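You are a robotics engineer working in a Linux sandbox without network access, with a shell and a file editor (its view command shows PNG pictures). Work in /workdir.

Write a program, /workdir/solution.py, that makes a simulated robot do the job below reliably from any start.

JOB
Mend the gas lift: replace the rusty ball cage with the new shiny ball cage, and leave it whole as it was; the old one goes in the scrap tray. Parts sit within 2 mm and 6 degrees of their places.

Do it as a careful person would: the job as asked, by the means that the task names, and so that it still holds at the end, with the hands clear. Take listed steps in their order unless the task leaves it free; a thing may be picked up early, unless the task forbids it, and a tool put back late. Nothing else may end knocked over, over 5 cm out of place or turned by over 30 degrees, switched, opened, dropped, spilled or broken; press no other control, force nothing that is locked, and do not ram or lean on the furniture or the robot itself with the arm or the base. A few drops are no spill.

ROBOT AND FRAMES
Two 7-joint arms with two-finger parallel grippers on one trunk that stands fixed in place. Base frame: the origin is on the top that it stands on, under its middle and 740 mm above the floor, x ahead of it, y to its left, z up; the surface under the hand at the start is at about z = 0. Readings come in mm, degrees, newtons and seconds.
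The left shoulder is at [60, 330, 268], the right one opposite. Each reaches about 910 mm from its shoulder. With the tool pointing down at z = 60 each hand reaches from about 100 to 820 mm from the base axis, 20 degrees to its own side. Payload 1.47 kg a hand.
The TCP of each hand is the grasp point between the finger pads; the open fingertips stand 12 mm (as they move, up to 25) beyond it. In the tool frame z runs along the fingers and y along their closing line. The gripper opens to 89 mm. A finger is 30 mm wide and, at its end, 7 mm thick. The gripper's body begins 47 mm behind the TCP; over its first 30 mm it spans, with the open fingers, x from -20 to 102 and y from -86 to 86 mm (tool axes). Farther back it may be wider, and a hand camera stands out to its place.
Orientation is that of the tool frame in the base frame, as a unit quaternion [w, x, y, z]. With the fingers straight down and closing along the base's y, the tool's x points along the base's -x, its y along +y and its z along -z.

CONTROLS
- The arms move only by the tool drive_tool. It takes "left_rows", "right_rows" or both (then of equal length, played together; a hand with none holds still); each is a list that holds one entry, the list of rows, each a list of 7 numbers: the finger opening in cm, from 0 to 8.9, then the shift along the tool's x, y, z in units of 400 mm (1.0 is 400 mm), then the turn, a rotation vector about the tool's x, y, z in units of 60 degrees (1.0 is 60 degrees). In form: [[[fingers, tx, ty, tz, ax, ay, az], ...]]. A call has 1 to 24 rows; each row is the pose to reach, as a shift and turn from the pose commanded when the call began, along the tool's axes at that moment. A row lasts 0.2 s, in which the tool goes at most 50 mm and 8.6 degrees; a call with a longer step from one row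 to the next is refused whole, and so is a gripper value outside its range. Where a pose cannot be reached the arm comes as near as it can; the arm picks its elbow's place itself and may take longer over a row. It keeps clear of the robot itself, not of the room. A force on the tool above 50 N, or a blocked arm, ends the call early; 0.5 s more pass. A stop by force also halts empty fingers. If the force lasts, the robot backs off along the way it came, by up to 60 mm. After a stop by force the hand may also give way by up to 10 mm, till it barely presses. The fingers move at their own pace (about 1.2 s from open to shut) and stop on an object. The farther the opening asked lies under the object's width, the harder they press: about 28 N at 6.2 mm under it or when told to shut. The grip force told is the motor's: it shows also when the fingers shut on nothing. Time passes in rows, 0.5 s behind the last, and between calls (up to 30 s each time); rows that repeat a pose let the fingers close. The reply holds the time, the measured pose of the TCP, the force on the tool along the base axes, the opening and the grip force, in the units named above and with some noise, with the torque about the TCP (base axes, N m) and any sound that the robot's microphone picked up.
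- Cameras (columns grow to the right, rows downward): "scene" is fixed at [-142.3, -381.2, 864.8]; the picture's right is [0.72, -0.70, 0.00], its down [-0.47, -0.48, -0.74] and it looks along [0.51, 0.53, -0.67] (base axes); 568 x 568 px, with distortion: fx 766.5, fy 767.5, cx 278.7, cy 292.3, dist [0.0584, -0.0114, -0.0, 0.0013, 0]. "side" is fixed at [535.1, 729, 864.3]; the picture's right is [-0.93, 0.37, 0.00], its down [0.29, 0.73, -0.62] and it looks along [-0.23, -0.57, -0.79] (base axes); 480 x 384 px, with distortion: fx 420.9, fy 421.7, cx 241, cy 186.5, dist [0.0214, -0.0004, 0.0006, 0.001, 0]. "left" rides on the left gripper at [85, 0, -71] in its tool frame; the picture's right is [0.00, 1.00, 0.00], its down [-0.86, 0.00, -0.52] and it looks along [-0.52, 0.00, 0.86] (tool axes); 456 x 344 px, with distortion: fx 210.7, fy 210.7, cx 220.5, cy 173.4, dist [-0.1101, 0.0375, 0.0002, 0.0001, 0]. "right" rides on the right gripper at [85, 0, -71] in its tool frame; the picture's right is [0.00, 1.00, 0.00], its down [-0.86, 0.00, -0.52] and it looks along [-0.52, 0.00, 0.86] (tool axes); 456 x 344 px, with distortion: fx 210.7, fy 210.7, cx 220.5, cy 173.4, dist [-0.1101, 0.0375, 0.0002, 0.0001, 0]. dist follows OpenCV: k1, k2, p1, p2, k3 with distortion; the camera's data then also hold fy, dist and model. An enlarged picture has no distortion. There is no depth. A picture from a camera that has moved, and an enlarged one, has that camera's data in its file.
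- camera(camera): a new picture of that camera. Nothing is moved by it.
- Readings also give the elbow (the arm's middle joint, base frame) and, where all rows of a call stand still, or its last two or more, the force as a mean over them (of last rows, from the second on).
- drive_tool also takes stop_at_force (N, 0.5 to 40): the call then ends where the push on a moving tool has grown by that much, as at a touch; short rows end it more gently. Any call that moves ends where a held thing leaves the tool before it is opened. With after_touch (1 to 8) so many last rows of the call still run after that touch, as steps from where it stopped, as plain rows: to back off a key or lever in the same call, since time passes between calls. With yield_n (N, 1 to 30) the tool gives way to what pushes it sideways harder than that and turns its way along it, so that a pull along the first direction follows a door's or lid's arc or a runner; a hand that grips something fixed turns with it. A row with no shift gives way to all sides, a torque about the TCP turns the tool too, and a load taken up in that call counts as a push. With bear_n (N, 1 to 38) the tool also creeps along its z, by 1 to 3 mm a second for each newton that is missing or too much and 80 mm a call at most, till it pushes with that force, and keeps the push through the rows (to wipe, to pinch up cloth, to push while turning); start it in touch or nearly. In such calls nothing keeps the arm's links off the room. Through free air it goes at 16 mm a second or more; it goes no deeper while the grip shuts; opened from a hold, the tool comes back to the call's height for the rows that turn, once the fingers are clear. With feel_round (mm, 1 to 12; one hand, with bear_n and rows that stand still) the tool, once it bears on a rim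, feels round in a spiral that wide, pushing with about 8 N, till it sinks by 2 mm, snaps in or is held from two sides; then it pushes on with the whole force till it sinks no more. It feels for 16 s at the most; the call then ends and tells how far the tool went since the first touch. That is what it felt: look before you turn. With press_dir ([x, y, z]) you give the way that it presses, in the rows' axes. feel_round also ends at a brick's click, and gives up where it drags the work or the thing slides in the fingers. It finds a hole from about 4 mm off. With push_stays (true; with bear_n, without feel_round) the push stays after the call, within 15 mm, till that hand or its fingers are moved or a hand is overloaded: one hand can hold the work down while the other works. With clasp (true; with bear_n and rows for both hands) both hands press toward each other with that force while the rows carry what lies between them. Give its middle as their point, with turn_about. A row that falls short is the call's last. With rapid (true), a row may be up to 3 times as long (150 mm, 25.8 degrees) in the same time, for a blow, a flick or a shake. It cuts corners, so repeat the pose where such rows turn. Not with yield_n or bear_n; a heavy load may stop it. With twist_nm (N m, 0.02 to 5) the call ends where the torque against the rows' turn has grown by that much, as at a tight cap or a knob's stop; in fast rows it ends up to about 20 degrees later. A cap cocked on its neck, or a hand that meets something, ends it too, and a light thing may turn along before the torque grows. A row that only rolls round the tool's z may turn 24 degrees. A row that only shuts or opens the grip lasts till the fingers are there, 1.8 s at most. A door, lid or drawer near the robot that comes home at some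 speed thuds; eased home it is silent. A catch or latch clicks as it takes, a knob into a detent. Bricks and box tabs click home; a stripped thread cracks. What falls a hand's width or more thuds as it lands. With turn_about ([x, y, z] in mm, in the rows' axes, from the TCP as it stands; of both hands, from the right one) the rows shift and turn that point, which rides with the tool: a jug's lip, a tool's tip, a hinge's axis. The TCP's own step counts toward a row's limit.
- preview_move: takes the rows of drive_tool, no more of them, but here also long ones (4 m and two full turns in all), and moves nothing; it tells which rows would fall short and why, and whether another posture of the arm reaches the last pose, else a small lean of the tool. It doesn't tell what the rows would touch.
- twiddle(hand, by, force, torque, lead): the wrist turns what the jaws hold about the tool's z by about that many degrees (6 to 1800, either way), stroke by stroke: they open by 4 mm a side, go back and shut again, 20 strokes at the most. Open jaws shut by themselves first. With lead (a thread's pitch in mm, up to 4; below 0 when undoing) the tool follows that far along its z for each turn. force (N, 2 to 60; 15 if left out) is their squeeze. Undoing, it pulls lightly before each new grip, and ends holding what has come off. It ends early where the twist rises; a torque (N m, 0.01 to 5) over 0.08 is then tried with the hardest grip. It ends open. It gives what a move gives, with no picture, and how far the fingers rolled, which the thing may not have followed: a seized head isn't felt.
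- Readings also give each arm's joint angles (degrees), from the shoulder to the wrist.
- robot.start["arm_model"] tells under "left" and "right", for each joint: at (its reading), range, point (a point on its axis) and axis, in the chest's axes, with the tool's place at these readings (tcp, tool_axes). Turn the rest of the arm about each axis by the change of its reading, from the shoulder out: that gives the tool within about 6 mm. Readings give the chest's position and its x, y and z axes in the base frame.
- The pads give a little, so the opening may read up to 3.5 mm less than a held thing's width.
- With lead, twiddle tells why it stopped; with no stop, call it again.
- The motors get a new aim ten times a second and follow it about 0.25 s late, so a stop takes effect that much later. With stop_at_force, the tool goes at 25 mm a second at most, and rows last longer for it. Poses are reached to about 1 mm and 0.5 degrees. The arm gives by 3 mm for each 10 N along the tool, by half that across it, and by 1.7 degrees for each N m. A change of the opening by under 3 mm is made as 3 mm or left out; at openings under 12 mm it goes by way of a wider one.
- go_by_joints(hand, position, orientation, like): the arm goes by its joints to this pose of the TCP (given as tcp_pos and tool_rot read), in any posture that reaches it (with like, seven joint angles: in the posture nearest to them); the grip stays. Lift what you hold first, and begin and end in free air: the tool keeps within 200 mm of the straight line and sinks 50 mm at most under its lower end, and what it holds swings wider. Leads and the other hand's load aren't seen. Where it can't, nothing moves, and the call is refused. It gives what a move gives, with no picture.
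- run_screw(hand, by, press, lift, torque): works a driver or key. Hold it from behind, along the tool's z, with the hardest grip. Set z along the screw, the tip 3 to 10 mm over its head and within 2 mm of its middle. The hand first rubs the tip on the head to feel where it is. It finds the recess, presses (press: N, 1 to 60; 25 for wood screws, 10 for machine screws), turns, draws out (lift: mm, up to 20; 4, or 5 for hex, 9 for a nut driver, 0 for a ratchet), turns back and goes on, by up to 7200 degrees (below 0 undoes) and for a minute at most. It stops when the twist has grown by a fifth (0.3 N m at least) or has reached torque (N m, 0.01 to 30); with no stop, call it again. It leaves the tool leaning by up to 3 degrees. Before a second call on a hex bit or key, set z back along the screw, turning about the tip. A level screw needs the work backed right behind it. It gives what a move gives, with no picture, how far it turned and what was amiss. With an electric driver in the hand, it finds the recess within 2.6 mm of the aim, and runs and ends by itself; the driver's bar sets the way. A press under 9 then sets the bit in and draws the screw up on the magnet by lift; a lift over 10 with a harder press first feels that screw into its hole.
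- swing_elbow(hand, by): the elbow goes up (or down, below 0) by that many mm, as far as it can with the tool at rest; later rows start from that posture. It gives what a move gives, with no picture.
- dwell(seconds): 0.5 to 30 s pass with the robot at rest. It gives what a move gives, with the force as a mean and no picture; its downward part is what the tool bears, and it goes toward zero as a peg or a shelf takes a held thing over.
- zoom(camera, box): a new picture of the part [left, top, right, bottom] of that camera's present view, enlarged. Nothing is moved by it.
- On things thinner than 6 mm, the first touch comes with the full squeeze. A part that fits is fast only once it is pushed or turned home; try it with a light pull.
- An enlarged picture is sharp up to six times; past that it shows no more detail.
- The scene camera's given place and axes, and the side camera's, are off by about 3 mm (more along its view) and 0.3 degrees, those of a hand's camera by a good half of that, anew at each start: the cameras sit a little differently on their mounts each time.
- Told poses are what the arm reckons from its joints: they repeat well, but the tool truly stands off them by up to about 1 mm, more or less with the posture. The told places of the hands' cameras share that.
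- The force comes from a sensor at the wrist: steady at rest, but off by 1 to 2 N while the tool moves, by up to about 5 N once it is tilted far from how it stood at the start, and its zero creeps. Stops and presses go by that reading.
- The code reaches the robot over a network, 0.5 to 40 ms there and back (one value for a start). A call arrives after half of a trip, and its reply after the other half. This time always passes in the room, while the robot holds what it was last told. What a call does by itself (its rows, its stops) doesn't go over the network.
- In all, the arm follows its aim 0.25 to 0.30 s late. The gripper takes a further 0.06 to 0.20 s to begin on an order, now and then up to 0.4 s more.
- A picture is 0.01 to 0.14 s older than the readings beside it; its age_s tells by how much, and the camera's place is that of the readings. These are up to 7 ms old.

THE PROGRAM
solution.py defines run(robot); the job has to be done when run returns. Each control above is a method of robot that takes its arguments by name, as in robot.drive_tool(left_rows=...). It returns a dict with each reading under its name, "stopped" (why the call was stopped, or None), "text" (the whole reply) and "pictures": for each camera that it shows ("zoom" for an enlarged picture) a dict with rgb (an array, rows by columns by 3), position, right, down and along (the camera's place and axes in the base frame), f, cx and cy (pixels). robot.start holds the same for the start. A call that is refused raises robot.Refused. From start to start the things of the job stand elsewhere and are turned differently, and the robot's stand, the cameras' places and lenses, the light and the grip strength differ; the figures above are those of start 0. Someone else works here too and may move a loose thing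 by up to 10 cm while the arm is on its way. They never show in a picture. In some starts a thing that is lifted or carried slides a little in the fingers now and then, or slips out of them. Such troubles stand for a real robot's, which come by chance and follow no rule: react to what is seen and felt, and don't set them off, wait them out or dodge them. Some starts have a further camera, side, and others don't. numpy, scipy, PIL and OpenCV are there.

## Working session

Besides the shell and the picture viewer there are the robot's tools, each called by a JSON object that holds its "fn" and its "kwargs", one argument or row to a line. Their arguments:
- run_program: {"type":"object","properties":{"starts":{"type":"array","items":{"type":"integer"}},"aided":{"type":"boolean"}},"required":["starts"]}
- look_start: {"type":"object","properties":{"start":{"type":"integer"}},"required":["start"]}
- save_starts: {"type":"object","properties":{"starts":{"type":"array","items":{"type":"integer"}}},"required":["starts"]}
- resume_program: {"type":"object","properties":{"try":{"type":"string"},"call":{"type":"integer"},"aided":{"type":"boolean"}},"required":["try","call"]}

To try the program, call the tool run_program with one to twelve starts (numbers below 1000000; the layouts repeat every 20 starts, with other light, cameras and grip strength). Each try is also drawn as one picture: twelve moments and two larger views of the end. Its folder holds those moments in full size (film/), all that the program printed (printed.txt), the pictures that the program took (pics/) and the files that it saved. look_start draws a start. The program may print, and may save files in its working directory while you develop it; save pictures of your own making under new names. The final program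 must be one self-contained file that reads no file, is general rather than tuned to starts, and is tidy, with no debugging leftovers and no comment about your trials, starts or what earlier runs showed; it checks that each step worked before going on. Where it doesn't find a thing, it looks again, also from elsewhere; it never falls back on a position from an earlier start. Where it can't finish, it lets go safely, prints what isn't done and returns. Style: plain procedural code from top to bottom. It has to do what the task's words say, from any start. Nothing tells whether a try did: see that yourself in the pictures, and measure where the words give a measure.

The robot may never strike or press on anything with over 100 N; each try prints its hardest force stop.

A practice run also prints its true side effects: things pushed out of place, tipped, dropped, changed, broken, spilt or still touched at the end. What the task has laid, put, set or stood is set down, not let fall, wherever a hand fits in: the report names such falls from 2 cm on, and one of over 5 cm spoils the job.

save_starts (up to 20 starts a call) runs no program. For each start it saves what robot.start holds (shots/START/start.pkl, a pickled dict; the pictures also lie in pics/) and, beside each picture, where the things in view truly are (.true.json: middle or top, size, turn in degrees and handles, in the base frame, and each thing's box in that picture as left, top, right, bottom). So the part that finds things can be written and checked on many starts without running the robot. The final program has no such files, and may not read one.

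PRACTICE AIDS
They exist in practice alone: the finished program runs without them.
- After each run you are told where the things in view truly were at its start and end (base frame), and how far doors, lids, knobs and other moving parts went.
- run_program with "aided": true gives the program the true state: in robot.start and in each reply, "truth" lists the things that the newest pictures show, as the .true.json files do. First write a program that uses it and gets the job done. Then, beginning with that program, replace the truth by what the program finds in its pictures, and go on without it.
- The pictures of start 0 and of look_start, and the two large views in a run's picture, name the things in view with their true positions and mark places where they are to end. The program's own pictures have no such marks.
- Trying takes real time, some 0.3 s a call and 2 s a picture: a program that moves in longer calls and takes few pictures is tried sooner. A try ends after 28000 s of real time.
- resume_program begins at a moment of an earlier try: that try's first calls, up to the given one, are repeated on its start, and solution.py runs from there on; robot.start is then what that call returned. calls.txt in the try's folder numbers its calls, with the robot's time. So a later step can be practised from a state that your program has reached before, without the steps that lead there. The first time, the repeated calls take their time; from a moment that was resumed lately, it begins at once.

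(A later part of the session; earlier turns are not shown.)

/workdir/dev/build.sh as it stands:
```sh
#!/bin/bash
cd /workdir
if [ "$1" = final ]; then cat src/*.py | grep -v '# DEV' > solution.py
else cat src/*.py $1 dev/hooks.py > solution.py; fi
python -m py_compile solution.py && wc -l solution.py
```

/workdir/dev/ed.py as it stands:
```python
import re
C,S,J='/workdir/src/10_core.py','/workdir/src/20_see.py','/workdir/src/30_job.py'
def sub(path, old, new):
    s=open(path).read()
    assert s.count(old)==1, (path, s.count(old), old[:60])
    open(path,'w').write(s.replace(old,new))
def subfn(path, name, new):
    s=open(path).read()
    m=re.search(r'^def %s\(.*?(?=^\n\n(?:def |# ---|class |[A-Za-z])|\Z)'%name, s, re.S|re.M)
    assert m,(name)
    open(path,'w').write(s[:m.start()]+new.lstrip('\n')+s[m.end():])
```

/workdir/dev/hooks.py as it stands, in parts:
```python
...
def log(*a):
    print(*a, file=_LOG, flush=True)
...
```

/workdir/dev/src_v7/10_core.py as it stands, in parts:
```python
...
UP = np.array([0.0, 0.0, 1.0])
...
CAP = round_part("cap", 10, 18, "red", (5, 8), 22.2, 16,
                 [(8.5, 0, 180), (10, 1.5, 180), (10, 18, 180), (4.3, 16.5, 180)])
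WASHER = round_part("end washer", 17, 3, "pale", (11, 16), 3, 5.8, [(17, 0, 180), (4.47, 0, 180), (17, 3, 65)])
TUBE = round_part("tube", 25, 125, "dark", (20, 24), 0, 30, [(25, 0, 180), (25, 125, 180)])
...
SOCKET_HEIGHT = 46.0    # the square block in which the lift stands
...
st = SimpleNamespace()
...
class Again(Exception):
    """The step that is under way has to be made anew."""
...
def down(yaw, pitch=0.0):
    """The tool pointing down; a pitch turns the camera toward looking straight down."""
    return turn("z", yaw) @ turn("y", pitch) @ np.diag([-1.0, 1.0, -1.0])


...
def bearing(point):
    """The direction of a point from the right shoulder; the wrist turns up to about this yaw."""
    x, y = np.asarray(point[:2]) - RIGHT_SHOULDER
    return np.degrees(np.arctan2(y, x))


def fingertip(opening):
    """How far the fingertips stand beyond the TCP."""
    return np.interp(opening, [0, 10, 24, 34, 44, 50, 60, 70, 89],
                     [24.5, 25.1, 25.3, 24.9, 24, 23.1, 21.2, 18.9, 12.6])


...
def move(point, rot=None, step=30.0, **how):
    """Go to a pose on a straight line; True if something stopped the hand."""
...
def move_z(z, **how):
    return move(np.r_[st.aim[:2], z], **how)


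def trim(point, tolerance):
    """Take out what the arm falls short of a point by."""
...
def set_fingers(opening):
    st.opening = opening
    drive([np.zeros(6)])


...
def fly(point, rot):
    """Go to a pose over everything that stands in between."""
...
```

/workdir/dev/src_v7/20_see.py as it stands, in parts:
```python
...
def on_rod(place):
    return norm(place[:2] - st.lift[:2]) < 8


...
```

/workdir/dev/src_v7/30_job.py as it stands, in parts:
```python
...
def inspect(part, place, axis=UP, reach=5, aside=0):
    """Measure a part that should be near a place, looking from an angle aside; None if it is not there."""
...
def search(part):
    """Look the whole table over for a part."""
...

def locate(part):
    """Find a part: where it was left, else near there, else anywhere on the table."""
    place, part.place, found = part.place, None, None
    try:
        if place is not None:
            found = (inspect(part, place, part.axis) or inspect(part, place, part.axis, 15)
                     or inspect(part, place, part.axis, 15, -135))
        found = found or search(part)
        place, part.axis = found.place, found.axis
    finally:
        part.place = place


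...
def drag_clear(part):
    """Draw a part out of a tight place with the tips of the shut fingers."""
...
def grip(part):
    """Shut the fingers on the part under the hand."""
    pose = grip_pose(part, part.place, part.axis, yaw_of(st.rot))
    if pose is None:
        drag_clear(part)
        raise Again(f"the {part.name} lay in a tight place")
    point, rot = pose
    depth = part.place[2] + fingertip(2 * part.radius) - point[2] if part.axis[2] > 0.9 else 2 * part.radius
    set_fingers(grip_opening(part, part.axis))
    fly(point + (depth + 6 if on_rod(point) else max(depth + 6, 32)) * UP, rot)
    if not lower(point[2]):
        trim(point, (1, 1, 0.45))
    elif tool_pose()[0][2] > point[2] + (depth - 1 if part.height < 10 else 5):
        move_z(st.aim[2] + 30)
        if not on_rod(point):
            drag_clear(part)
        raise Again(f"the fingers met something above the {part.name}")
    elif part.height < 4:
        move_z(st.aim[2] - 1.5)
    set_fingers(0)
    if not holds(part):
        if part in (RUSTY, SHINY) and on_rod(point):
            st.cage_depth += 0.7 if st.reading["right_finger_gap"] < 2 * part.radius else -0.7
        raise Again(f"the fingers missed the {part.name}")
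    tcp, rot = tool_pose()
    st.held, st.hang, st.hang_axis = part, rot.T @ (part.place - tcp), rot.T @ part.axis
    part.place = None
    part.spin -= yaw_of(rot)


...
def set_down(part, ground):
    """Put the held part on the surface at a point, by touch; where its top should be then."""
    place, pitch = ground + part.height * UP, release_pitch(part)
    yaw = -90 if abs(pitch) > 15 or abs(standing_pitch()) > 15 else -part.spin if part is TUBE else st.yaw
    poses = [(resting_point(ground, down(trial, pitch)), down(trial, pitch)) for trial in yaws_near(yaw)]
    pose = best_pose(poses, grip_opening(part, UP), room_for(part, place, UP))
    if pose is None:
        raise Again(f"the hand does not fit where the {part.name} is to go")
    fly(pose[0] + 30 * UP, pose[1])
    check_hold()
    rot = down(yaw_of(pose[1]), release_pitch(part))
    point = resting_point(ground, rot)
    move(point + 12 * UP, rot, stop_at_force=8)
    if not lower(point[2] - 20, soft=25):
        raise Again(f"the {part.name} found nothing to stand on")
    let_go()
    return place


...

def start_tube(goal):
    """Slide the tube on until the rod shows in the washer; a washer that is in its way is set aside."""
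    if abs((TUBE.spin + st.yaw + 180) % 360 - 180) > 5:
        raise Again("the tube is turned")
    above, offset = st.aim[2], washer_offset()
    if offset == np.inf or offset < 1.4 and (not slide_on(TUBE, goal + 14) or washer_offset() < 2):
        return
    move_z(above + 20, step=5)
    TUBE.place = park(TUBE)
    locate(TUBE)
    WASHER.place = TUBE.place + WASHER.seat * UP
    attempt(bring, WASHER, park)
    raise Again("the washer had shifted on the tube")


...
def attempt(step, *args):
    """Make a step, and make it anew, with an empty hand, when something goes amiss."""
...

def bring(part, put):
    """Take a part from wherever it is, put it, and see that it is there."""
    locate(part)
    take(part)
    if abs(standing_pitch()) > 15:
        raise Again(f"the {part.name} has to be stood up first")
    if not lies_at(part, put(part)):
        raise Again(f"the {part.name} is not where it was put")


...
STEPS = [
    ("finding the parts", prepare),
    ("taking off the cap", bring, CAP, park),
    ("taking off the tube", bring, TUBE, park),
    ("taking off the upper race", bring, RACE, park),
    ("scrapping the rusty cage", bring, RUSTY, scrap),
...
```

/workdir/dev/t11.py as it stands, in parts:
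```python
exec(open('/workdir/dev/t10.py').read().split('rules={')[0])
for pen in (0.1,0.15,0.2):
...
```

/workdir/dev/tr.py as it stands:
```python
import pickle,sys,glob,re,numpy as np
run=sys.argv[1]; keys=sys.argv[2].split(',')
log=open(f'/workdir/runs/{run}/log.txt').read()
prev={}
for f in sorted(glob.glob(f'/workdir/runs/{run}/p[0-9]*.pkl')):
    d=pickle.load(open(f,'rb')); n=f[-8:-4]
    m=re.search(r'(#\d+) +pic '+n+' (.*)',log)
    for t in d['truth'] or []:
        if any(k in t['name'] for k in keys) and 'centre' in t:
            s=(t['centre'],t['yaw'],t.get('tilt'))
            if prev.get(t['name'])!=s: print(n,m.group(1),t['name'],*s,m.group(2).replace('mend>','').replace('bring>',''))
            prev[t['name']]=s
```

```bash
cd /workdir; python - <<'E'
import sys
sys.path.insert(0,'/workdir/dev')
from ed import *
sub(J,'''def locate(part):
    """Find a part: where it was left, else near there, else anywhere on the table."""
    place, part.place, found = part.place, None, None
    try:
        if place is not None:
            found = (inspect(part, place, part.axis) or inspect(part, place, part.axis, 15)
                     or inspect(part, place, part.axis, 15, -135))
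''','''def locate(part, aside=0):
    """Find a part: where it was left, else near there, else anywhere on the table."""
    place, part.place, found = part.place, None, None
    try:
        if place is not None:
            found = (inspect(part, place, part.axis, 5, aside) or inspect(part, place, part.axis, 15, aside)
                     or inspect(part, place, part.axis, 15, aside - 135))
''')
sub(J,'''        if not on_rod(point):
            drag_clear(part)
        raise Again(f"the fingers met''','''        if part.place[2] < SOCKET_HEIGHT:
            drag_clear(part)
        raise Again(f"the fingers met''')
sub(J,'''def start_tube(goal):''','''def clear_washer():
    """Take the washer off the parked tube; across its shift, both fingers bear on the tube's top."""
    locate(WASHER)
    x, y, _ = WASHER.place - TUBE.place
    bring(WASHER, park, (np.degrees(np.arctan2(y, x)) + 165) % 180 - 165 - st.yaw)


def start_tube(goal):''')
sub(J,"    attempt(bring, WASHER, park)\n","    attempt(clear_washer)\n")
sub(J,'''def bring(part, put):
    """Take a part from wherever it is, put it, and see that it is there."""
    locate(part)
''','''def bring(part, put, aside=0):
    """Take a part from wherever it is, put it, and see that it is there."""
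    locate(part, aside)
''')
E
cat > dev/x9.py <<'E'

# experiment: push the washer off the middle of the parked tube
def _nudge():
    rng = np.random.default_rng(int(st.robot.start['pictures']['right']['rgb'].sum()))
    locate(TUBE)
    yaw = min(rng.uniform(-170, 0), bearing(TUBE.place) - 10); d = rng.uniform(3, 8) * rng.choice([-1, 1])
    rot = down(yaw)
    st.opening = 60
    p = TUBE.place + rot[:, 1] * d + (fingertip(34) + 0.9) * UP
    fly(p + 20 * UP, rot); move(p, step=3); trim(p, (1, 1, 0.3))
    for g in (52, 46, 42, 38, 35): set_fingers(g)
    set_fingers(45); move_z(st.aim[2] + 40)
    log('NUDGE', yaw, d)
STEPS[3:] = [("nudge", _nudge)] + [("m", mount, p) for p in (TUBE, WASHER, CAP)]
E
dev/build.sh dev/x9.py
```

```text
1319 solution.py
```

{"fn": "run_program", "kwargs": {
  "starts": [220,207,222,223,224,225,226,228,229,230,231,235],
  "aided": true
}}

```text
start 220: the program ran to its end; ended at 265 s after 244 calls; force stops 0; side effects: none; picture: runs/053_start220/film.png
truly, at the start (base frame, mm): shiny ball cage middle [305.0, 20.0, 25.0], turned -90.0 degrees; lift tube middle [375.0, 150.0, 107.0], turned -90.0 degrees; end washer middle [375.0, 150.0, 171.0], turned -90.0 degrees; retaining cap middle [375.0, 150.0, 183.0], turned -90.0 degrees; scrap tray top [425.0, -164.0, 4.0], turned -92.0 degrees; scrap tray middle [425.0, -164.0, 13.0], turned -92.0 degrees; leaflet middle [638.0, 270.0, 133.0], turned -97.0 degrees
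truly, at the end (base frame, mm): shiny ball cage middle [305.0, 20.0, 25.0], turned -90.0 degrees; lift tube middle [376.0, 150.0, 107.0], turned -89.0 degrees; end washer middle [375.0, 150.0, 171.0], turned -76.0 degrees; retaining cap middle [375.0, 150.0, 183.0], turned -89.0 degrees; scrap tray top [425.0, -164.0, 4.0], turned -92.0 degrees; leaflet middle [638.0, 270.0, 133.0], turned -97.0 degrees; scrap tray middle [425.0, -164.0, 13.0], turned -92.0 degrees
Once more: the washer had shifted on the tube.
Done.

start 207: the program ran to its end; ended at 278 s after 259 calls; force stops 0; side effects: none; picture: runs/053_start207/film.png
truly, at the start (base frame, mm): shiny ball cage middle [305.0, -80.0, 25.0], turned -90.0 degrees; lift tube middle [375.0, 50.0, 107.0], turned -90.0 degrees; end washer middle [375.0, 50.0, 171.0], turned -90.0 degrees; retaining cap middle [375.0, 50.0, 183.0], turned -90.0 degrees; scrap tray top [426.0, -129.0, 4.0], turned -122.0 degrees; scrap tray middle [426.0, -129.0, 13.0], turned -122.0 degrees
truly, at the end (base frame, mm): shiny ball cage middle [305.0, -80.0, 25.0], turned -90.0 degrees; lift tube middle [374.0, 50.0, 107.0], turned -83.0 degrees; end washer middle [375.0, 50.0, 171.0], turned 8.0 degrees; retaining cap middle [375.0, 50.0, 183.0], turned -90.0 degrees; scrap tray top [426.0, -129.0, 4.0], turned -122.0 degrees; scrap tray middle [426.0, -129.0, 13.0], turned -122.0 degrees; leaflet middle [665.0, 134.0, 133.0], turned -91.0 degrees
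Once more: the washer had shifted on the tube.
Once more: the tube slipped out of the fingers.
Done.

start 222: the program ran to its end; ended at 162 s after 170 calls; force stops 0; side effects: none; picture: runs/053_start222/film.png
truly, at the start (base frame, mm): shiny ball cage middle [205.0, -80.0, 25.0], turned -90.0 degrees; lift tube middle [275.0, 50.0, 107.0], turned -90.0 degrees; end washer middle [275.0, 50.0, 171.0], turned -90.0 degrees; retaining cap middle [275.0, 50.0, 183.0], turned -90.0 degrees; scrap tray top [247.0, -244.0, 4.0], turned -66.0 degrees; leaflet middle [536.0, 104.0, 133.0], turned -83.0 degrees
truly, at the end (base frame, mm): rubber buffer middle [275.0, 50.0, 145.0], turned -90.0 degrees; bearing race middle [275.0, 50.0, 156.0], turned -90.0 degrees; shiny ball cage middle [205.0, -80.0, 25.0], turned -90.0 degrees; bearing race middle [275.0, 50.0, 164.0], turned -90.0 degrees; lift tube middle [213.0, 160.0, 63.0], turned -90.0 degrees; end washer middle [213.0, 160.0, 127.0], turned -90.0 degrees; retaining cap middle [363.0, 100.0, 9.0], turned -89.0 degrees; rusty ball cage middle [275.0, 50.0, 160.0], turned -90.0 degrees; scrap tray top [247.0, -244.0, 4.0], turned -66.0 degrees; leaflet middle [536.0, 104.0, 133.0], turned -83.0 degrees; pen pot middle [595.0, 540.0, 49.0], turned -90.0 degrees
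Once more: the hand was held up on its way.
Once more: the hand was held up on its way.
Once more: the hand was held up on its way.
Once more: the hand was held up on its way.
Once more: the hand was held up on its way.
Once more: the hand was held up on its way.
Once more: the hand was held up on its way.
Once more: the hand was held up on its way.
Once more: the hand was held up on its way.
Once more: the hand was held up on its way.
Once more: the hand was held up on its way.
Once more: the hand was held up on its way.
Once more: the hand was held up on its way.
Once more: the hand was held up on its way.
Stopped: it went amiss too often. Not done: nudge, m, m, m.

start 223: the program ran to its end; ended at 274 s after 241 calls; force stops 0; side effects: none; picture: runs/053_start223/film.png
truly, at the start (base frame, mm): shiny ball cage middle [305.0, -130.0, 25.0], turned -90.0 degrees; lift tube middle [375.0, 0.0, 107.0], turned -90.0 degrees; end washer middle [375.0, 0.0, 171.0], turned -90.0 degrees; retaining cap middle [375.0, 0.0, 183.0], turned -90.0 degrees; scrap tray top [345.0, -252.0, 4.0], turned -85.0 degrees; scrap tray middle [345.0, -252.0, 13.0], turned -85.0 degrees; leaflet middle [627.0, 5.0, 133.0], turned -75.0 degrees
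truly, at the end (base frame, mm): shiny ball cage middle [305.0, -130.0, 25.0], turned -90.0 degrees; lift tube middle [375.0, 0.0, 107.0], turned -90.0 degrees; end washer middle [375.0, 0.0, 171.0], turned 45.0 degrees; retaining cap middle [375.0, 0.0, 183.0], turned -89.0 degrees; scrap tray top [345.0, -252.0, 4.0], turned -85.0 degrees; leaflet middle [627.0, 5.0, 133.0], turned -75.0 degrees; scrap tray middle [345.0, -252.0, 13.0], turned -85.0 degrees
Once more: the washer had shifted on the tube.
Done.

start 224: the program ran to its end; ended at 250 s after 235 calls; force stops 0; side effects: none; picture: runs/053_start224/film.png
truly, at the start (base frame, mm): shiny ball cage middle [305.0, -180.0, 25.0], turned -90.0 degrees; lift tube middle [375.0, -50.0, 107.0], turned -90.0 degrees; end washer middle [375.0, -50.0, 171.0], turned -90.0 degrees; retaining cap middle [375.0, -50.0, 183.0], turned -90.0 degrees; scrap tray top [265.0, -317.0, 4.0], turned -75.0 degrees; scrap tray middle [265.0, -317.0, 13.0], turned -75.0 degrees
truly, at the end (base frame, mm): shiny ball cage middle [305.0, -180.0, 25.0], turned -90.0 degrees; lift tube middle [374.0, -50.0, 107.0], turned -87.0 degrees; end washer middle [375.0, -50.0, 171.0], turned -82.0 degrees; retaining cap middle [375.0, -50.0, 183.0], turned -89.0 degrees; scrap tray top [265.0, -317.0, 4.0], turned -75.0 degrees; leaflet middle [568.0, 60.0, 133.0], turned -87.0 degrees; scrap tray middle [265.0, -317.0, 13.0], turned -75.0 degrees
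Once more: the washer had shifted on the tube.
Done.

start 225: the program ran to its end; ended at 260 s after 239 calls; force stops 0; side effects: none; picture: runs/053_start225/film.png
truly, at the start (base frame, mm): shiny ball cage middle [305.0, -130.0, 25.0], turned -90.0 degrees; lift tube middle [375.0, 0.0, 107.0], turned -90.0 degrees; end washer middle [375.0, 0.0, 171.0], turned -90.0 degrees; retaining cap middle [375.0, 0.0, 183.0], turned -90.0 degrees; scrap tray top [481.0, -171.0, 4.0], turned -94.0 degrees; leaflet middle [556.0, 127.0, 133.0], turned -93.0 degrees
truly, at the end (base frame, mm): shiny ball cage middle [305.0, -130.0, 25.0], turned -90.0 degrees; lift tube middle [374.0, 0.0, 107.0], turned -86.0 degrees; end washer middle [375.0, 0.0, 171.0], turned 7.0 degrees; retaining cap middle [375.0, 0.0, 183.0], turned -89.0 degrees; scrap tray top [481.0, -171.0, 4.0], turned -94.0 degrees; leaflet middle [556.0, 127.0, 133.0], turned -93.0 degrees; scrap tray middle [481.0, -171.0, 13.0], turned -94.0 degrees
Once more: the washer had shifted on the tube.
Done.

start 226: the program ran to its end; ended at 260 s after 247 calls; force stops 0; side effects: none; picture: runs/053_start226/film.png
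truly, at the start (base frame, mm): shiny ball cage middle [305.0, -130.0, 25.0], turned -90.0 degrees; lift tube middle [375.0, 0.0, 107.0], turned -90.0 degrees; end washer middle [375.0, 0.0, 171.0], turned -90.0 degrees; retaining cap middle [375.0, 0.0, 183.0], turned -90.0 degrees; scrap tray top [416.0, -157.0, 4.0], turned 28.0 degrees; leaflet middle [644.0, 44.0, 133.0], turned -85.0 degrees
truly, at the end (base frame, mm): shiny ball cage middle [305.0, -130.0, 25.0], turned -90.0 degrees; lift tube middle [374.0, 0.0, 107.0], turned -90.0 degrees; end washer middle [375.0, 0.0, 171.0], turned 4.0 degrees; retaining cap middle [375.0, 0.0, 183.0], turned -90.0 degrees; scrap tray top [416.0, -157.0, 4.0], turned 28.0 degrees; scrap tray middle [416.0, -157.0, 13.0], turned 28.0 degrees; leaflet middle [644.0, 44.0, 133.0], turned -85.0 degrees
Once more: the washer had shifted on the tube.
Done.

start 228: the program ran to its end; ended at 272 s after 245 calls; force stops 0; side effects: none; picture: runs/053_start228/film.png
truly, at the start (base frame, mm): shiny ball cage middle [305.0, -130.0, 25.0], turned -90.0 degrees; lift tube middle [375.0, 0.0, 107.0], turned -90.0 degrees; end washer middle [375.0, 0.0, 171.0], turned -90.0 degrees; retaining cap middle [375.0, 0.0, 183.0], turned -90.0 degrees; scrap tray top [390.0, -247.0, 4.0], turned -52.0 degrees; leaflet middle [627.0, 104.0, 133.0], turned -80.0 degrees
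truly, at the end (base frame, mm): shiny ball cage middle [305.0, -130.0, 25.0], turned -90.0 degrees; lift tube middle [374.0, 0.0, 107.0], turned -89.0 degrees; end washer middle [375.0, 0.0, 171.0], turned -85.0 degrees; retaining cap middle [375.0, 0.0, 183.0], turned -89.0 degrees; scrap tray top [390.0, -247.0, 4.0], turned -52.0 degrees; leaflet middle [627.0, 104.0, 133.0], turned -80.0 degrees; scrap tray middle [390.0, -247.0, 13.0], turned -52.0 degrees
Once more: the washer had shifted on the tube.
Done.

start 229: the program ran to its end; ended at 274 s after 248 calls; force stops 0; side effects: none; picture: runs/053_start229/film.png
truly, at the start (base frame, mm): shiny ball cage middle [305.0, -130.0, 25.0], turned -90.0 degrees; lift tube middle [375.0, 0.0, 107.0], turned -90.0 degrees; end washer middle [375.0, 0.0, 171.0], turned -90.0 degrees; retaining cap middle [375.0, 0.0, 183.0], turned -90.0 degrees; scrap tray top [180.0, -41.0, 4.0], turned -23.0 degrees; leaflet middle [566.0, 82.0, 133.0], turned -95.0 degrees
truly, at the end (base frame, mm): shiny ball cage middle [305.0, -130.0, 25.0], turned -90.0 degrees; lift tube middle [375.0, 0.0, 107.0], turned -86.0 degrees; end washer middle [375.0, 0.0, 171.0], turned 9.0 degrees; retaining cap middle [375.0, 0.0, 183.0], turned -89.0 degrees; scrap tray top [180.0, -41.0, 4.0], turned -23.0 degrees; leaflet middle [566.0, 82.0, 133.0], turned -95.0 degrees; scrap tray middle [180.0, -41.0, 13.0], turned -23.0 degrees
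Once more: the washer had shifted on the tube.
Done.

start 230: the program ran to its end; ended at 270 s after 242 calls; force stops 0; side effects: none; picture: runs/053_start230/film.png
truly, at the start (base frame, mm): shiny ball cage middle [205.0, 70.0, 25.0], turned -90.0 degrees; lift tube middle [275.0, 200.0, 107.0], turned -90.0 degrees; end washer middle [275.0, 200.0, 171.0], turned -90.0 degrees; retaining cap middle [275.0, 200.0, 183.0], turned -90.0 degrees; scrap tray top [175.0, -66.0, 4.0], turned -118.0 degrees; leaflet middle [535.0, 210.0, 133.0], turned -81.0 degrees; scrap tray middle [175.0, -66.0, 13.0], turned -118.0 degrees
truly, at the end (base frame, mm): shiny ball cage middle [205.0, 70.0, 25.0], turned -90.0 degrees; lift tube middle [274.0, 200.0, 107.0], turned -89.0 degrees; end washer middle [275.0, 200.0, 171.0], turned 66.0 degrees; retaining cap middle [275.0, 200.0, 183.0], turned -90.0 degrees; scrap tray top [175.0, -66.0, 4.0], turned -118.0 degrees; leaflet middle [535.0, 210.0, 133.0], turned -81.0 degrees; scrap tray middle [175.0, -66.0, 13.0], turned -118.0 degrees
Once more: the washer had shifted on the tube.
Done.

start 231: the program ran to its end; ended at 259 s after 240 calls; force stops 0; side effects: none; picture: runs/053_start231/film.png
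truly, at the start (base frame, mm): shiny ball cage middle [255.0, -30.0, 25.0], turned -90.0 degrees; lift tube middle [325.0, 100.0, 107.0], turned -90.0 degrees; end washer middle [325.0, 100.0, 171.0], turned -90.0 degrees; retaining cap middle [325.0, 100.0, 183.0], turned -90.0 degrees; scrap tray top [300.0, -143.0, 4.0], turned -94.0 degrees; scrap tray middle [300.0, -143.0, 13.0], turned -94.0 degrees
truly, at the end (base frame, mm): shiny ball cage middle [255.0, -30.0, 25.0], turned -90.0 degrees; lift tube middle [325.0, 100.0, 107.0], turned -90.0 degrees; end washer middle [325.0, 100.0, 171.0], turned 67.0 degrees; retaining cap middle [325.0, 100.0, 183.0], turned -89.0 degrees; scrap tray top [300.0, -143.0, 4.0], turned -94.0 degrees; leaflet middle [610.0, 30.0, 133.0], turned -93.0 degrees; scrap tray middle [300.0, -143.0, 13.0], turned -94.0 degrees
Once more: the washer had shifted on the tube.
Done.

start 235: the program ran to its end; ended at 266 s after 244 calls; force stops 0; side effects: none; picture: runs/053_start235/film.png
truly, at the start (base frame, mm): shiny ball cage middle [105.0, 70.0, 25.0], turned -90.0 degrees; lift tube middle [175.0, 200.0, 107.0], turned -90.0 degrees; end washer middle [175.0, 200.0, 171.0], turned -90.0 degrees; retaining cap middle [175.0, 200.0, 183.0], turned -90.0 degrees; scrap tray top [137.0, -79.0, 4.0], turned -80.0 degrees; leaflet middle [435.0, 214.0, 133.0], turned -83.0 degrees; pen pot middle [495.0, 690.0, 49.0], turned -90.0 degrees
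truly, at the end (base frame, mm): shiny ball cage middle [105.0, 70.0, 25.0], turned -90.0 degrees; lift tube middle [174.0, 200.0, 107.0], turned -89.0 degrees; end washer middle [175.0, 200.0, 171.0], turned -11.0 degrees; retaining cap middle [175.0, 200.0, 183.0], turned -89.0 degrees; scrap tray top [137.0, -79.0, 4.0], turned -80.0 degrees; leaflet middle [435.0, 214.0, 133.0], turned -83.0 degrees; scrap tray middle [137.0, -79.0, 13.0], turned -80.0 degrees
Once more: the washer had shifted on the tube.
Done.
```

```bash
cd /workdir; python - <<'E'
import sys
sys.path.insert(0,'/workdir/dev')
from ed import *
sub(J,"else -part.spin if part is TUBE else st.yaw","else -part.spin")
E
dev/build.sh; grep -h "AGAIN" runs/053_start222/log.txt | uniq -c; grep -B3 -m1 "AGAIN" runs/053_start222/log.txt | cut -c1-260
```

```text
1305 solution.py
     14 AGAIN the hand was held up on its way
#87   pic p018 attempt>locate>inspect>hover
   FIT p018 tube guess=[210.23 160.22 124.62] got=[210.23 160.18 124.7 ] axis=[0. 0. 1.] sharp=0.94 col=0.98
#88 [92.7] attempt>fly>drive r p=[209.1, 161.3, 183.4] ypr=[-16.2  -0.   -0.1] F=[-0.4, 0.1, 0.1] g=59.2/0.1 J=[ 40  13  36 111  -9  59 -84]
AGAIN the hand was held up on its way
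```

{"fn": "run_program", "kwargs": {
  "starts": [220,219,240,241,242,243,244,245,246,247,248,249],
  "aided": true
}}

```text
start 220: the program ran to its end; ended at 297 s after 274 calls; force stops 0; side effects: none; picture: runs/054_start220/film.png
truly, at the start (base frame, mm): shiny ball cage middle [305.0, 20.0, 25.0], turned -90.0 degrees; lift tube middle [375.0, 150.0, 107.0], turned -90.0 degrees; end washer middle [375.0, 150.0, 171.0], turned -90.0 degrees; retaining cap middle [375.0, 150.0, 183.0], turned -90.0 degrees; scrap tray top [425.0, -164.0, 4.0], turned -92.0 degrees; scrap tray middle [425.0, -164.0, 13.0], turned -92.0 degrees; leaflet middle [638.0, 270.0, 133.0], turned -97.0 degrees
truly, at the end (base frame, mm): shiny ball cage middle [375.0, 150.0, 160.0], turned -88.0 degrees; lift tube middle [375.0, 150.0, 107.0], turned -90.0 degrees; end washer middle [375.0, 150.0, 171.0], turned -90.0 degrees; retaining cap middle [375.0, 150.0, 183.0], turned -89.0 degrees; rusty ball cage middle [428.0, -165.0, 7.0], turned -88.0 degrees; scrap tray top [425.0, -164.0, 4.0], turned -92.0 degrees; scrap tray middle [425.0, -164.0, 13.0], turned -92.0 degrees
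Once more: the rusty cage did not come free.
Done.

start 219: the program ran to its end; ended at 310 s after 275 calls; force stops 0; side effects: none; picture: runs/054_start219/film.png
truly, at the start (base frame, mm): shiny ball cage middle [205.0, 70.0, 25.0], turned -90.0 degrees; lift tube middle [275.0, 200.0, 107.0], turned -90.0 degrees; end washer middle [275.0, 200.0, 171.0], turned -90.0 degrees; retaining cap middle [275.0, 200.0, 183.0], turned -90.0 degrees; scrap tray top [266.0, -63.0, 4.0], turned -99.0 degrees; leaflet middle [508.0, 150.0, 133.0], turned -88.0 degrees; scrap tray middle [266.0, -63.0, 13.0], turned -99.0 degrees
truly, at the end (base frame, mm): shiny ball cage middle [275.0, 200.0, 160.0], turned -86.0 degrees; lift tube middle [275.0, 200.0, 107.0], turned -89.0 degrees; end washer middle [275.0, 200.0, 171.0], turned -89.0 degrees; retaining cap middle [275.0, 200.0, 183.0], turned -89.0 degrees; rusty ball cage middle [266.0, -64.0, 7.0], turned -90.0 degrees; scrap tray top [266.0, -63.0, 4.0], turned -99.0 degrees; scrap tray middle [266.0, -63.0, 13.0], turned -99.0 degrees; leaflet middle [508.0, 150.0, 133.0], turned -88.0 degrees
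Once more: the rusty cage did not come free.
Done.

start 240: the program ran to its end; ended at 285 s after 261 calls; force stops 0; side effects: none; picture: runs/054_start240/film.png
truly, at the start (base frame, mm): shiny ball cage middle [305.0, 20.0, 25.0], turned -90.0 degrees; lift tube middle [375.0, 150.0, 107.0], turned -90.0 degrees; end washer middle [375.0, 150.0, 171.0], turned -90.0 degrees; retaining cap middle [375.0, 150.0, 183.0], turned -90.0 degrees; scrap tray top [425.0, -164.0, 4.0], turned -92.0 degrees; scrap tray middle [425.0, -164.0, 13.0], turned -92.0 degrees; leaflet middle [638.0, 270.0, 133.0], turned -97.0 degrees
truly, at the end (base frame, mm): shiny ball cage middle [375.0, 150.0, 160.0], turned -88.0 degrees; lift tube middle [375.0, 150.0, 107.0], turned -89.0 degrees; end washer middle [375.0, 150.0, 171.0], turned -88.0 degrees; retaining cap middle [375.0, 150.0, 183.0], turned -89.0 degrees; rusty ball cage middle [428.0, -165.0, 7.0], turned -89.0 degrees; scrap tray top [425.0, -164.0, 4.0], turned -92.0 degrees; scrap tray middle [425.0, -164.0, 13.0], turned -92.0 degrees
Done.

start 241: the program ran to its end; ended at 286 s after 261 calls; force stops 0; side effects: none; picture: runs/054_start241/film.png
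truly, at the start (base frame, mm): shiny ball cage middle [305.0, -30.0, 25.0], turned -90.0 degrees; lift tube middle [375.0, 100.0, 107.0], turned -90.0 degrees; end washer middle [375.0, 100.0, 171.0], turned -90.0 degrees; retaining cap middle [375.0, 100.0, 183.0], turned -90.0 degrees; scrap tray top [238.0, -118.0, 4.0], turned 93.0 degrees; scrap tray middle [238.0, -118.0, 13.0], turned 93.0 degrees; leaflet middle [570.0, 86.0, 133.0], turned -75.0 degrees
truly, at the end (base frame, mm): shiny ball cage middle [375.0, 100.0, 160.0], turned -28.0 degrees; lift tube middle [375.0, 101.0, 107.0], turned -89.0 degrees; end washer middle [375.0, 100.0, 171.0], turned -90.0 degrees; retaining cap middle [375.0, 100.0, 183.0], turned -89.0 degrees; rusty ball cage middle [239.0, -118.0, 7.0], turned -89.0 degrees; scrap tray top [238.0, -118.0, 4.0], turned 93.0 degrees; scrap tray middle [238.0, -118.0, 13.0], turned 93.0 degrees; leaflet middle [570.0, 86.0, 133.0], turned -75.0 degrees
Done.

start 242: the program ran to its end; ended at 281 s after 260 calls; force stops 0; side effects: none; picture: runs/054_start242/film.png
truly, at the start (base frame, mm): shiny ball cage middle [205.0, -80.0, 25.0], turned -90.0 degrees; lift tube middle [275.0, 50.0, 107.0], turned -90.0 degrees; end washer middle [275.0, 50.0, 171.0], turned -90.0 degrees; retaining cap middle [275.0, 50.0, 183.0], turned -90.0 degrees; scrap tray top [247.0, -244.0, 4.0], turned -66.0 degrees; leaflet middle [536.0, 104.0, 133.0], turned -83.0 degrees; scrap tray middle [247.0, -244.0, 13.0], turned -66.0 degrees
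truly, at the end (base frame, mm): shiny ball cage middle [275.0, 50.0, 160.0], turned -87.0 degrees; lift tube middle [275.0, 50.0, 107.0], turned -89.0 degrees; end washer middle [275.0, 50.0, 171.0], turned -89.0 degrees; retaining cap middle [275.0, 50.0, 183.0], turned -89.0 degrees; rusty ball cage middle [247.0, -247.0, 7.0], turned -82.0 degrees; scrap tray top [247.0, -244.0, 4.0], turned -66.0 degrees; scrap tray middle [247.0, -244.0, 13.0], turned -66.0 degrees; leaflet middle [536.0, 104.0, 133.0], turned -83.0 degrees; pen pot middle [595.0, 540.0, 49.0], turned -90.0 degrees
Done.

start 243: the program ran to its end; ended at 282 s after 265 calls; force stops 0; side effects: none; picture: runs/054_start243/film.png
truly, at the start (base frame, mm): shiny ball cage middle [305.0, -130.0, 25.0], turned -90.0 degrees; lift tube middle [375.0, 0.0, 107.0], turned -90.0 degrees; end washer middle [375.0, 0.0, 171.0], turned -90.0 degrees; retaining cap middle [375.0, 0.0, 183.0], turned -90.0 degrees; scrap tray top [345.0, -252.0, 4.0], turned -85.0 degrees; scrap tray middle [345.0, -252.0, 13.0], turned -85.0 degrees; leaflet middle [627.0, 5.0, 133.0], turned -75.0 degrees
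truly, at the end (base frame, mm): shiny ball cage middle [375.0, 0.0, 160.0], turned -90.0 degrees; lift tube middle [375.0, 0.0, 107.0], turned -90.0 degrees; end washer middle [375.0, 0.0, 171.0], turned -90.0 degrees; retaining cap middle [375.0, 0.0, 183.0], turned -89.0 degrees; rusty ball cage middle [343.0, -253.0, 7.0], turned -90.0 degrees; scrap tray top [345.0, -252.0, 4.0], turned -85.0 degrees; scrap tray middle [345.0, -252.0, 13.0], turned -85.0 degrees; leaflet middle [627.0, 5.0, 133.0], turned -75.0 degrees
Done.

start 244: the program ran to its end; ended at 342 s after 314 calls; force stops 0; side effects: gl cap on the floor; picture: runs/054_start244/film.png
truly, at the start (base frame, mm): shiny ball cage middle [305.0, -180.0, 25.0], turned -90.0 degrees; lift tube middle [375.0, -50.0, 107.0], turned -90.0 degrees; end washer middle [375.0, -50.0, 171.0], turned -90.0 degrees; retaining cap middle [375.0, -50.0, 183.0], turned -90.0 degrees; scrap tray top [265.0, -317.0, 4.0], turned -75.0 degrees; scrap tray middle [265.0, -317.0, 13.0], turned -75.0 degrees
truly, at the end (base frame, mm): shiny ball cage middle [375.0, -50.0, 160.0], turned -85.0 degrees; lift tube middle [375.0, -50.0, 107.0], turned -90.0 degrees; end washer middle [375.0, -50.0, 171.0], turned -90.0 degrees; retaining cap middle [334.0, -1884.0, -731.0], turned -127.0 degrees; rusty ball cage middle [265.0, -322.0, 7.0], turned -90.0 degrees; scrap tray top [265.0, -317.0, 4.0], turned -75.0 degrees; scrap tray middle [265.0, -317.0, 13.0], turned -75.0 degrees
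Once more: the cap slipped out of the fingers.
Stopped: the cap was not found within reach. Not done: seating the cap, the last look.

start 245: the program ran to its end; ended at 281 s after 260 calls; force stops 0; side effects: none; picture: runs/054_start245/film.png
truly, at the start (base frame, mm): shiny ball cage middle [305.0, -130.0, 25.0], turned -90.0 degrees; lift tube middle [375.0, 0.0, 107.0], turned -90.0 degrees; end washer middle [375.0, 0.0, 171.0], turned -90.0 degrees; retaining cap middle [375.0, 0.0, 183.0], turned -90.0 degrees; scrap tray top [481.0, -171.0, 4.0], turned -94.0 degrees; leaflet middle [556.0, 127.0, 133.0], turned -93.0 degrees
truly, at the end (base frame, mm): shiny ball cage middle [375.0, 0.0, 160.0], turned -88.0 degrees; lift tube middle [374.0, 0.0, 107.0], turned -90.0 degrees; end washer middle [375.0, 0.0, 171.0], turned -90.0 degrees; retaining cap middle [375.0, 0.0, 183.0], turned -89.0 degrees; rusty ball cage middle [484.0, -171.0, 7.0], turned -90.0 degrees; scrap tray top [481.0, -171.0, 4.0], turned -94.0 degrees; scrap tray middle [481.0, -171.0, 13.0], turned -94.0 degrees; leaflet middle [556.0, 127.0, 133.0], turned -93.0 degrees
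Done.

start 246: the program ran to its end; ended at 288 s after 270 calls; force stops 0; side effects: none; picture: runs/054_start246/film.png
truly, at the start (base frame, mm): shiny ball cage middle [305.0, -130.0, 25.0], turned -90.0 degrees; lift tube middle [375.0, 0.0, 107.0], turned -90.0 degrees; end washer middle [375.0, 0.0, 171.0], turned -90.0 degrees; retaining cap middle [375.0, 0.0, 183.0], turned -90.0 degrees; scrap tray top [416.0, -157.0, 4.0], turned 28.0 degrees
truly, at the end (base frame, mm): shiny ball cage middle [375.0, -1.0, 160.0], turned -82.0 degrees; lift tube middle [375.0, 0.0, 107.0], turned -90.0 degrees; end washer middle [375.0, 0.0, 171.0], turned -90.0 degrees; retaining cap middle [375.0, 0.0, 183.0], turned -89.0 degrees; rusty ball cage middle [417.0, -159.0, 7.0], turned -91.0 degrees; scrap tray top [416.0, -157.0, 4.0], turned 28.0 degrees; scrap tray middle [416.0, -157.0, 13.0], turned 28.0 degrees
Done.

start 247: the program ran to its end; ended at 279 s after 266 calls; force stops 0; side effects: none; picture: runs/054_start247/film.png
truly, at the start (base frame, mm): shiny ball cage middle [305.0, -80.0, 25.0], turned -90.0 degrees; lift tube middle [375.0, 50.0, 107.0], turned -90.0 degrees; end washer middle [375.0, 50.0, 171.0], turned -90.0 degrees; retaining cap middle [375.0, 50.0, 183.0], turned -90.0 degrees; scrap tray top [426.0, -129.0, 4.0], turned -122.0 degrees; leaflet middle [665.0, 134.0, 133.0], turned -91.0 degrees; scrap tray middle [426.0, -129.0, 13.0], turned -122.0 degrees
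truly, at the end (base frame, mm): shiny ball cage middle [375.0, 50.0, 160.0], turned -84.0 degrees; lift tube middle [375.0, 50.0, 107.0], turned -89.0 degrees; end washer middle [375.0, 50.0, 171.0], turned -89.0 degrees; retaining cap middle [375.0, 50.0, 183.0], turned -89.0 degrees; rusty ball cage middle [429.0, -132.0, 7.0], turned -90.0 degrees; scrap tray top [426.0, -129.0, 4.0], turned -122.0 degrees; scrap tray middle [426.0, -129.0, 13.0], turned -122.0 degrees
Done.

start 248: the program ran to its end; ended at 402 s after 366 calls; force stops 0; side effects: none; picture: runs/054_start248/film.png
truly, at the start (base frame, mm): shiny ball cage middle [305.0, -130.0, 25.0], turned -90.0 degrees; lift tube middle [375.0, 0.0, 107.0], turned -90.0 degrees; end washer middle [375.0, 0.0, 171.0], turned -90.0 degrees; retaining cap middle [375.0, 0.0, 183.0], turned -90.0 degrees; scrap tray top [390.0, -247.0, 4.0], turned -52.0 degrees; leaflet middle [627.0, 104.0, 133.0], turned -80.0 degrees; scrap tray middle [390.0, -247.0, 13.0], turned -52.0 degrees
truly, at the end (base frame, mm): shiny ball cage middle [375.0, 0.0, 160.0], turned -91.0 degrees; lift tube middle [375.0, 0.0, 107.0], turned -89.0 degrees; end washer middle [375.0, 0.0, 171.0], turned -89.0 degrees; retaining cap middle [375.0, 0.0, 183.0], turned -89.0 degrees; rusty ball cage middle [390.0, -248.0, 7.0], turned -88.0 degrees; scrap tray top [390.0, -247.0, 4.0], turned -52.0 degrees; scrap tray middle [390.0, -247.0, 13.0], turned -52.0 degrees
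Once more: the rusty cage did not come free.
Once more: the washer had shifted on the tube.
Done.

start 249: the program ran to its end; ended at 277 s after 262 calls; force stops 0; side effects: none; picture: runs/054_start249/film.png
truly, at the start (base frame, mm): shiny ball cage middle [305.0, -130.0, 25.0], turned -90.0 degrees; lift tube middle [375.0, 0.0, 107.0], turned -90.0 degrees; end washer middle [375.0, 0.0, 171.0], turned -90.0 degrees; retaining cap middle [375.0, 0.0, 183.0], turned -90.0 degrees; scrap tray top [180.0, -41.0, 4.0], turned -23.0 degrees; leaflet middle [566.0, 82.0, 133.0], turned -95.0 degrees
truly, at the end (base frame, mm): shiny ball cage middle [375.0, 0.0, 160.0], turned -85.0 degrees; lift tube middle [376.0, 0.0, 107.0], turned -90.0 degrees; end washer middle [375.0, 0.0, 171.0], turned -91.0 degrees; retaining cap middle [375.0, 0.0, 183.0], turned -89.0 degrees; rusty ball cage middle [178.0, -41.0, 7.0], turned -90.0 degrees; scrap tray top [180.0, -41.0, 4.0], turned -23.0 degrees; scrap tray middle [180.0, -41.0, 13.0], turned -23.0 degrees; leaflet middle [566.0, 82.0, 133.0], turned -95.0 degrees
Done.
```

```bash
cd /workdir; grep -B22 -A4 -m1 "AGAIN" runs/054_start244/log.txt | cut -c1-240; echo; grep -h "washer off" runs/054_start248/log.txt; python dev/tr.py 054_start248 "end washer,lift tube" | head -16
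```

```text
#232 [249.8] attempt>mount>lies_at>inspect>hover>fly>drive r p=[372.0, -51.5, 231.2] ypr=[-7.3 -0.2 -0.2] F=[0.3, 0.1, 0.7] g=40.1/0.0 J=[  42  -10    0  127    0   63 -130]
#233   pic p046 attempt>mount>lies_at>inspect>hover
   FIT p046 end washer guess=[372.67 -51.02 170.7 ] got=[372.53 -51.07 171.22] axis=[0. 0. 1.] sharp=0.85 col=0.93
   PUT end washer [372.67 -51.02 170.7 ] [372.53 -51.07 171.22]
#235 [251.7] attempt>mount>bring>locate>inspect>hover>fly>drive r p=[389.7, -150.0, 224.4] ypr=[-7.3 -0.1 -0.2] F=[0.0, 0.1, 0.2] g=29.9/0.1 J=[  37  -18   -7  136   -3   62 -142]
#236 [253.4] attempt>mount>bring>locate>inspect>hover>fly>drive r p=[389.6, -150.8, 75.9] ypr=[-7.3 -0.1 -0.2] F=[0.4, 0.4, 0.9] g=29.9/0.0 J=[  37   -2   -8  148   -1   34 -143]
#237   pic p047 attempt>mount>bring>locate>inspect>hover
   FIT p047 cap guess=[ 390.41 -150.19   15.66] got=[ 390.64 -150.16   15.39] axis=[0. 0. 1.] sharp=0.94 col=1.00
   mouth cap 268.0 269.5 0.99 seen 0.85
#239 [254.5] attempt>mount>bring>take>grip>set_fingers>drive r p=[389.5, -150.8, 76.0] ypr=[-7.3 -0.1 -0.2] F=[0.3, 0.3, 0.9] g=29.9/0.1 J=[  37   -2   -8  148   -1   34 -143]
#240 [255.5] attempt>mount>bring>take>grip>fly>drive r p=[390.0, -150.6, 56.9] ypr=[-7.3 -0.1 -0.2] F=[0.3, -0.1, 0.9] g=29.9/0.0 J=[  37    1   -8  148    0   31 -144]
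#241 [257.4] attempt>mount>bring>take>grip>lower>move_z>drive r p=[389.3, -150.4, 31.0] ypr=[-7.3 -0.  -0.2] F=[0.1, 0.0, 0.5] g=29.9/0.0 J=[  36    6   -8  149    1   26 -145]
#242 [259.4] attempt>mount>bring>take>grip>lower>move_z>drive r p=[389.7, -150.4, 25.2] ypr=[-7.3 -0.  -0.2] F=[0.3, 0.2, 0.7] g=29.9/0.1 J=[  36    7   -7  149    2   24 -145]
#243 [260.3] attempt>mount>bring>take>grip>trim>drive r p=[389.5, -150.3, 24.3] ypr=[-7.3 -0.  -0.2] F=[0.3, 0.0, 0.5] g=29.9/0.0 J=[  36    7   -7  149    2   24 -145]
#244 [261.2] attempt>mount>bring>take>grip>trim>drive r p=[391.3, -150.3, 24.4] ypr=[-7.3 -0.1 -0.2] F=[0.4, 0.0, 0.5] g=29.9/0.0 J=[  36    8   -7  148    2   24 -145]
#245 [262.6] attempt>mount>bring>take>grip>set_fingers>drive r p=[391.3, -150.2, 24.5] ypr=[-7.3 -0.1 -0.2] F=[0.6, 0.3, 1.0] g=19.7/27.6 J=[  36    8   -7  148    2   24 -145]
#246 [264.3] attempt>mount>bring>take>move_z>drive r p=[390.8, -150.2, 48.5] ypr=[-7.3 -0.1 -0.2] F=[0.1, -0.2, 0.2] g=19.7/27.7 J=[  36    3   -7  148    0   29 -144]
#247   pic p048 attempt>mount>bring>take>check_hold
   FIT p048 cap guess=[ 390.14 -150.16   39.39] got=[ 391.24 -150.19   39.45] axis=[-0.  0.  1.] sharp=0.95 col=0.94
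   hang cap [ 0.68 -0.01  9.11] -> [-0.42  0.1   9.05] axis [ 0. -0. -1.]
#248 [266.8] attempt>mount>bring>thread>fly>drive r p=[390.9, -149.9, 244.7] ypr=[-7.5 -0.1 -0.3] F=[0.3, 0.3, 0.5] g=19.7/28.1 J=[  35  -19   -6  133   -2   66 -142]
#249 [268.1] attempt>mount>bring>thread>fly>drive r p=[371.5, -51.1, 244.4] ypr=[-7.5 -0.1 -0.4] F=[0.0, -0.1, 0.6] g=0.0/21.1 J=[  40  -10    2  125    0   65 -131] STOP stopped in row 5 (right hand): the held thing left the tool; the comm
AGAIN the cap slipped out of the fingers
#250 [269.3] attempt>let_go>set_fingers>drive r p=[371.5, -51.0, 244.5] ypr=[-7.5 -0.3 -0.3] F=[0.0, -0.1, 0.3] g=9.9/0.0 J=[  40  -10    2  125    0   65 -131] >> heard: thud
#251 [270.4] attempt>let_go>move_z>drive r p=[371.3, -51.4, 284.2] ypr=[-7.5 -0.3 -0.3] F=[0.2, 0.1, 0.6] g=9.9/0.1 J=[  40  -12    2  120    0   72 -131]
#252 [271.6] attempt>mount>bring>locate>inspect>hover>fly>drive r p=[372.7, -51.8, 249.3] ypr=[-7.5  0.   0.3] F=[0.2, 0.2, 0.6] g=29.9/0.1 J=[  40  -11    2  125    0   66 -131]
#253   pic p049 attempt>mount>bring>locate>inspect>hover

   washer off [1.4  0.28 0.  ] spin 0.06674052341161119
   washer off [-3.18  0.61  0.  ] spin -0.04755803208374765
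p001 #5 lift tube [375.0, 0.0, 107.0] -90.0 0 attempt>prepare>explore>survey
p001 #5 end washer [375.0, 0.0, 171.0] -90.0 0 attempt>prepare>explore>survey
p015 #70 lift tube [375.0, 0.0, 277.0] -90.0 0 attempt>take>check_hold
p015 #70 end washer [375.0, 0.0, 341.0] -90.0 0 attempt>take>check_hold
p016 #76 lift tube [328.0, 110.0, 93.0] -90.0 0 attempt>park>set_down>check_hold
p016 #76 end washer [328.0, 110.0, 157.0] -90.0 0 attempt>park>set_down>check_hold
p017 #84 lift tube [328.0, 110.0, 63.0] -90.0 0 attempt>lies_at>inspect>hover
p017 #84 end washer [328.0, 110.0, 127.0] -90.0 0 attempt>lies_at>inspect>hover
p042 #222 lift tube [328.0, 110.0, 86.0] -90.0 0 attempt>mount>take>check_hold
p042 #222 end washer [328.0, 110.0, 150.0] -90.0 0 attempt>mount>take>check_hold
p043 #226 lift tube [374.0, 0.0, 274.0] -90.0 0 attempt>mount>thread>check_hold
p043 #226 end washer [374.0, 1.0, 338.0] -90.0 0 attempt>mount>thread>check_hold
p044 #228 lift tube [374.0, 0.0, 255.0] -90.0 0 attempt>mount>thread>start_tube>washer_offset
p044 #228 end washer [374.0, 1.0, 319.0] -90.0 0 attempt>mount>thread>start_tube>washer_offset
p045 #235 lift tube [378.0, -120.0, 93.0] -90.0 0 attempt>mount>thread>start_tube>park>set_down>check_hold
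p045 #235 end washer [379.0, -120.0, 157.0] -90.0 0 attempt>mount>thread>start_tube>park>set_down>check_hold
```

```bash
cd /workdir; python - <<'E'
import glob,re,numpy as np
v=[]
for f in sorted(glob.glob('runs/*/log.txt')):
    if '053_' in f: continue
    L=[l for l in open(f) if 'washer off' in l]
    if L:
        m=re.search(r'\[(.*?)\]',L[0])
        if m:
            a=np.array(m.group(1).split(),float); v.append((np.hypot(*a[:2]),f.split('/')[1],a[:2]))
v.sort(key=lambda t:t[0])
print(len(v), np.percentile([t[0] for t in v],[50,75,90]).round(2))
print('mean', np.median([t[2] for t in v],axis=0))
for t in v[-22:]: print(round(t[0],2),t[1],t[2])
E
```

```text
156 [0.57 0.93 3.95]
mean [0.035 0.18 ]
3.02 038_start138 [-2.91  0.81]
3.28 051_start203 [-2.42 -2.22]
3.38 040_start157 [-3.37  0.27]
3.82 036_start122 [-3.74  0.79]
3.82 035_start105 [-3.82  0.17]
3.87 036_start120 [-3.82  0.61]
4.02 036_start121 [2.45 3.19]
4.22 013_start7 [1.73 3.85]
4.39 035_start110 [ 1.61 -4.08]
4.6 036_start116 [-4.52  0.85]
5.14 031_start74 [-5.1  -0.66]
5.19 052_start220 [2.42 4.59]
5.42 027_start41 [2.11 4.99]
6.01 013_start1 [2.59 5.42]
6.51 038_start139 [-6.3  -1.63]
6.62 025_start20 [-6.36 -1.82]
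6.9 052_start219 [-4.79  4.97]
7.35 051_start204 [-3.37  6.53]
7.64 034_start93 [-7.08  2.88]
8.29 039_start149 [-5.75 -5.97]
8.62 036_start119 [ 7.35 -4.51]
10.69 025_start10 [-10.45   2.25]
```

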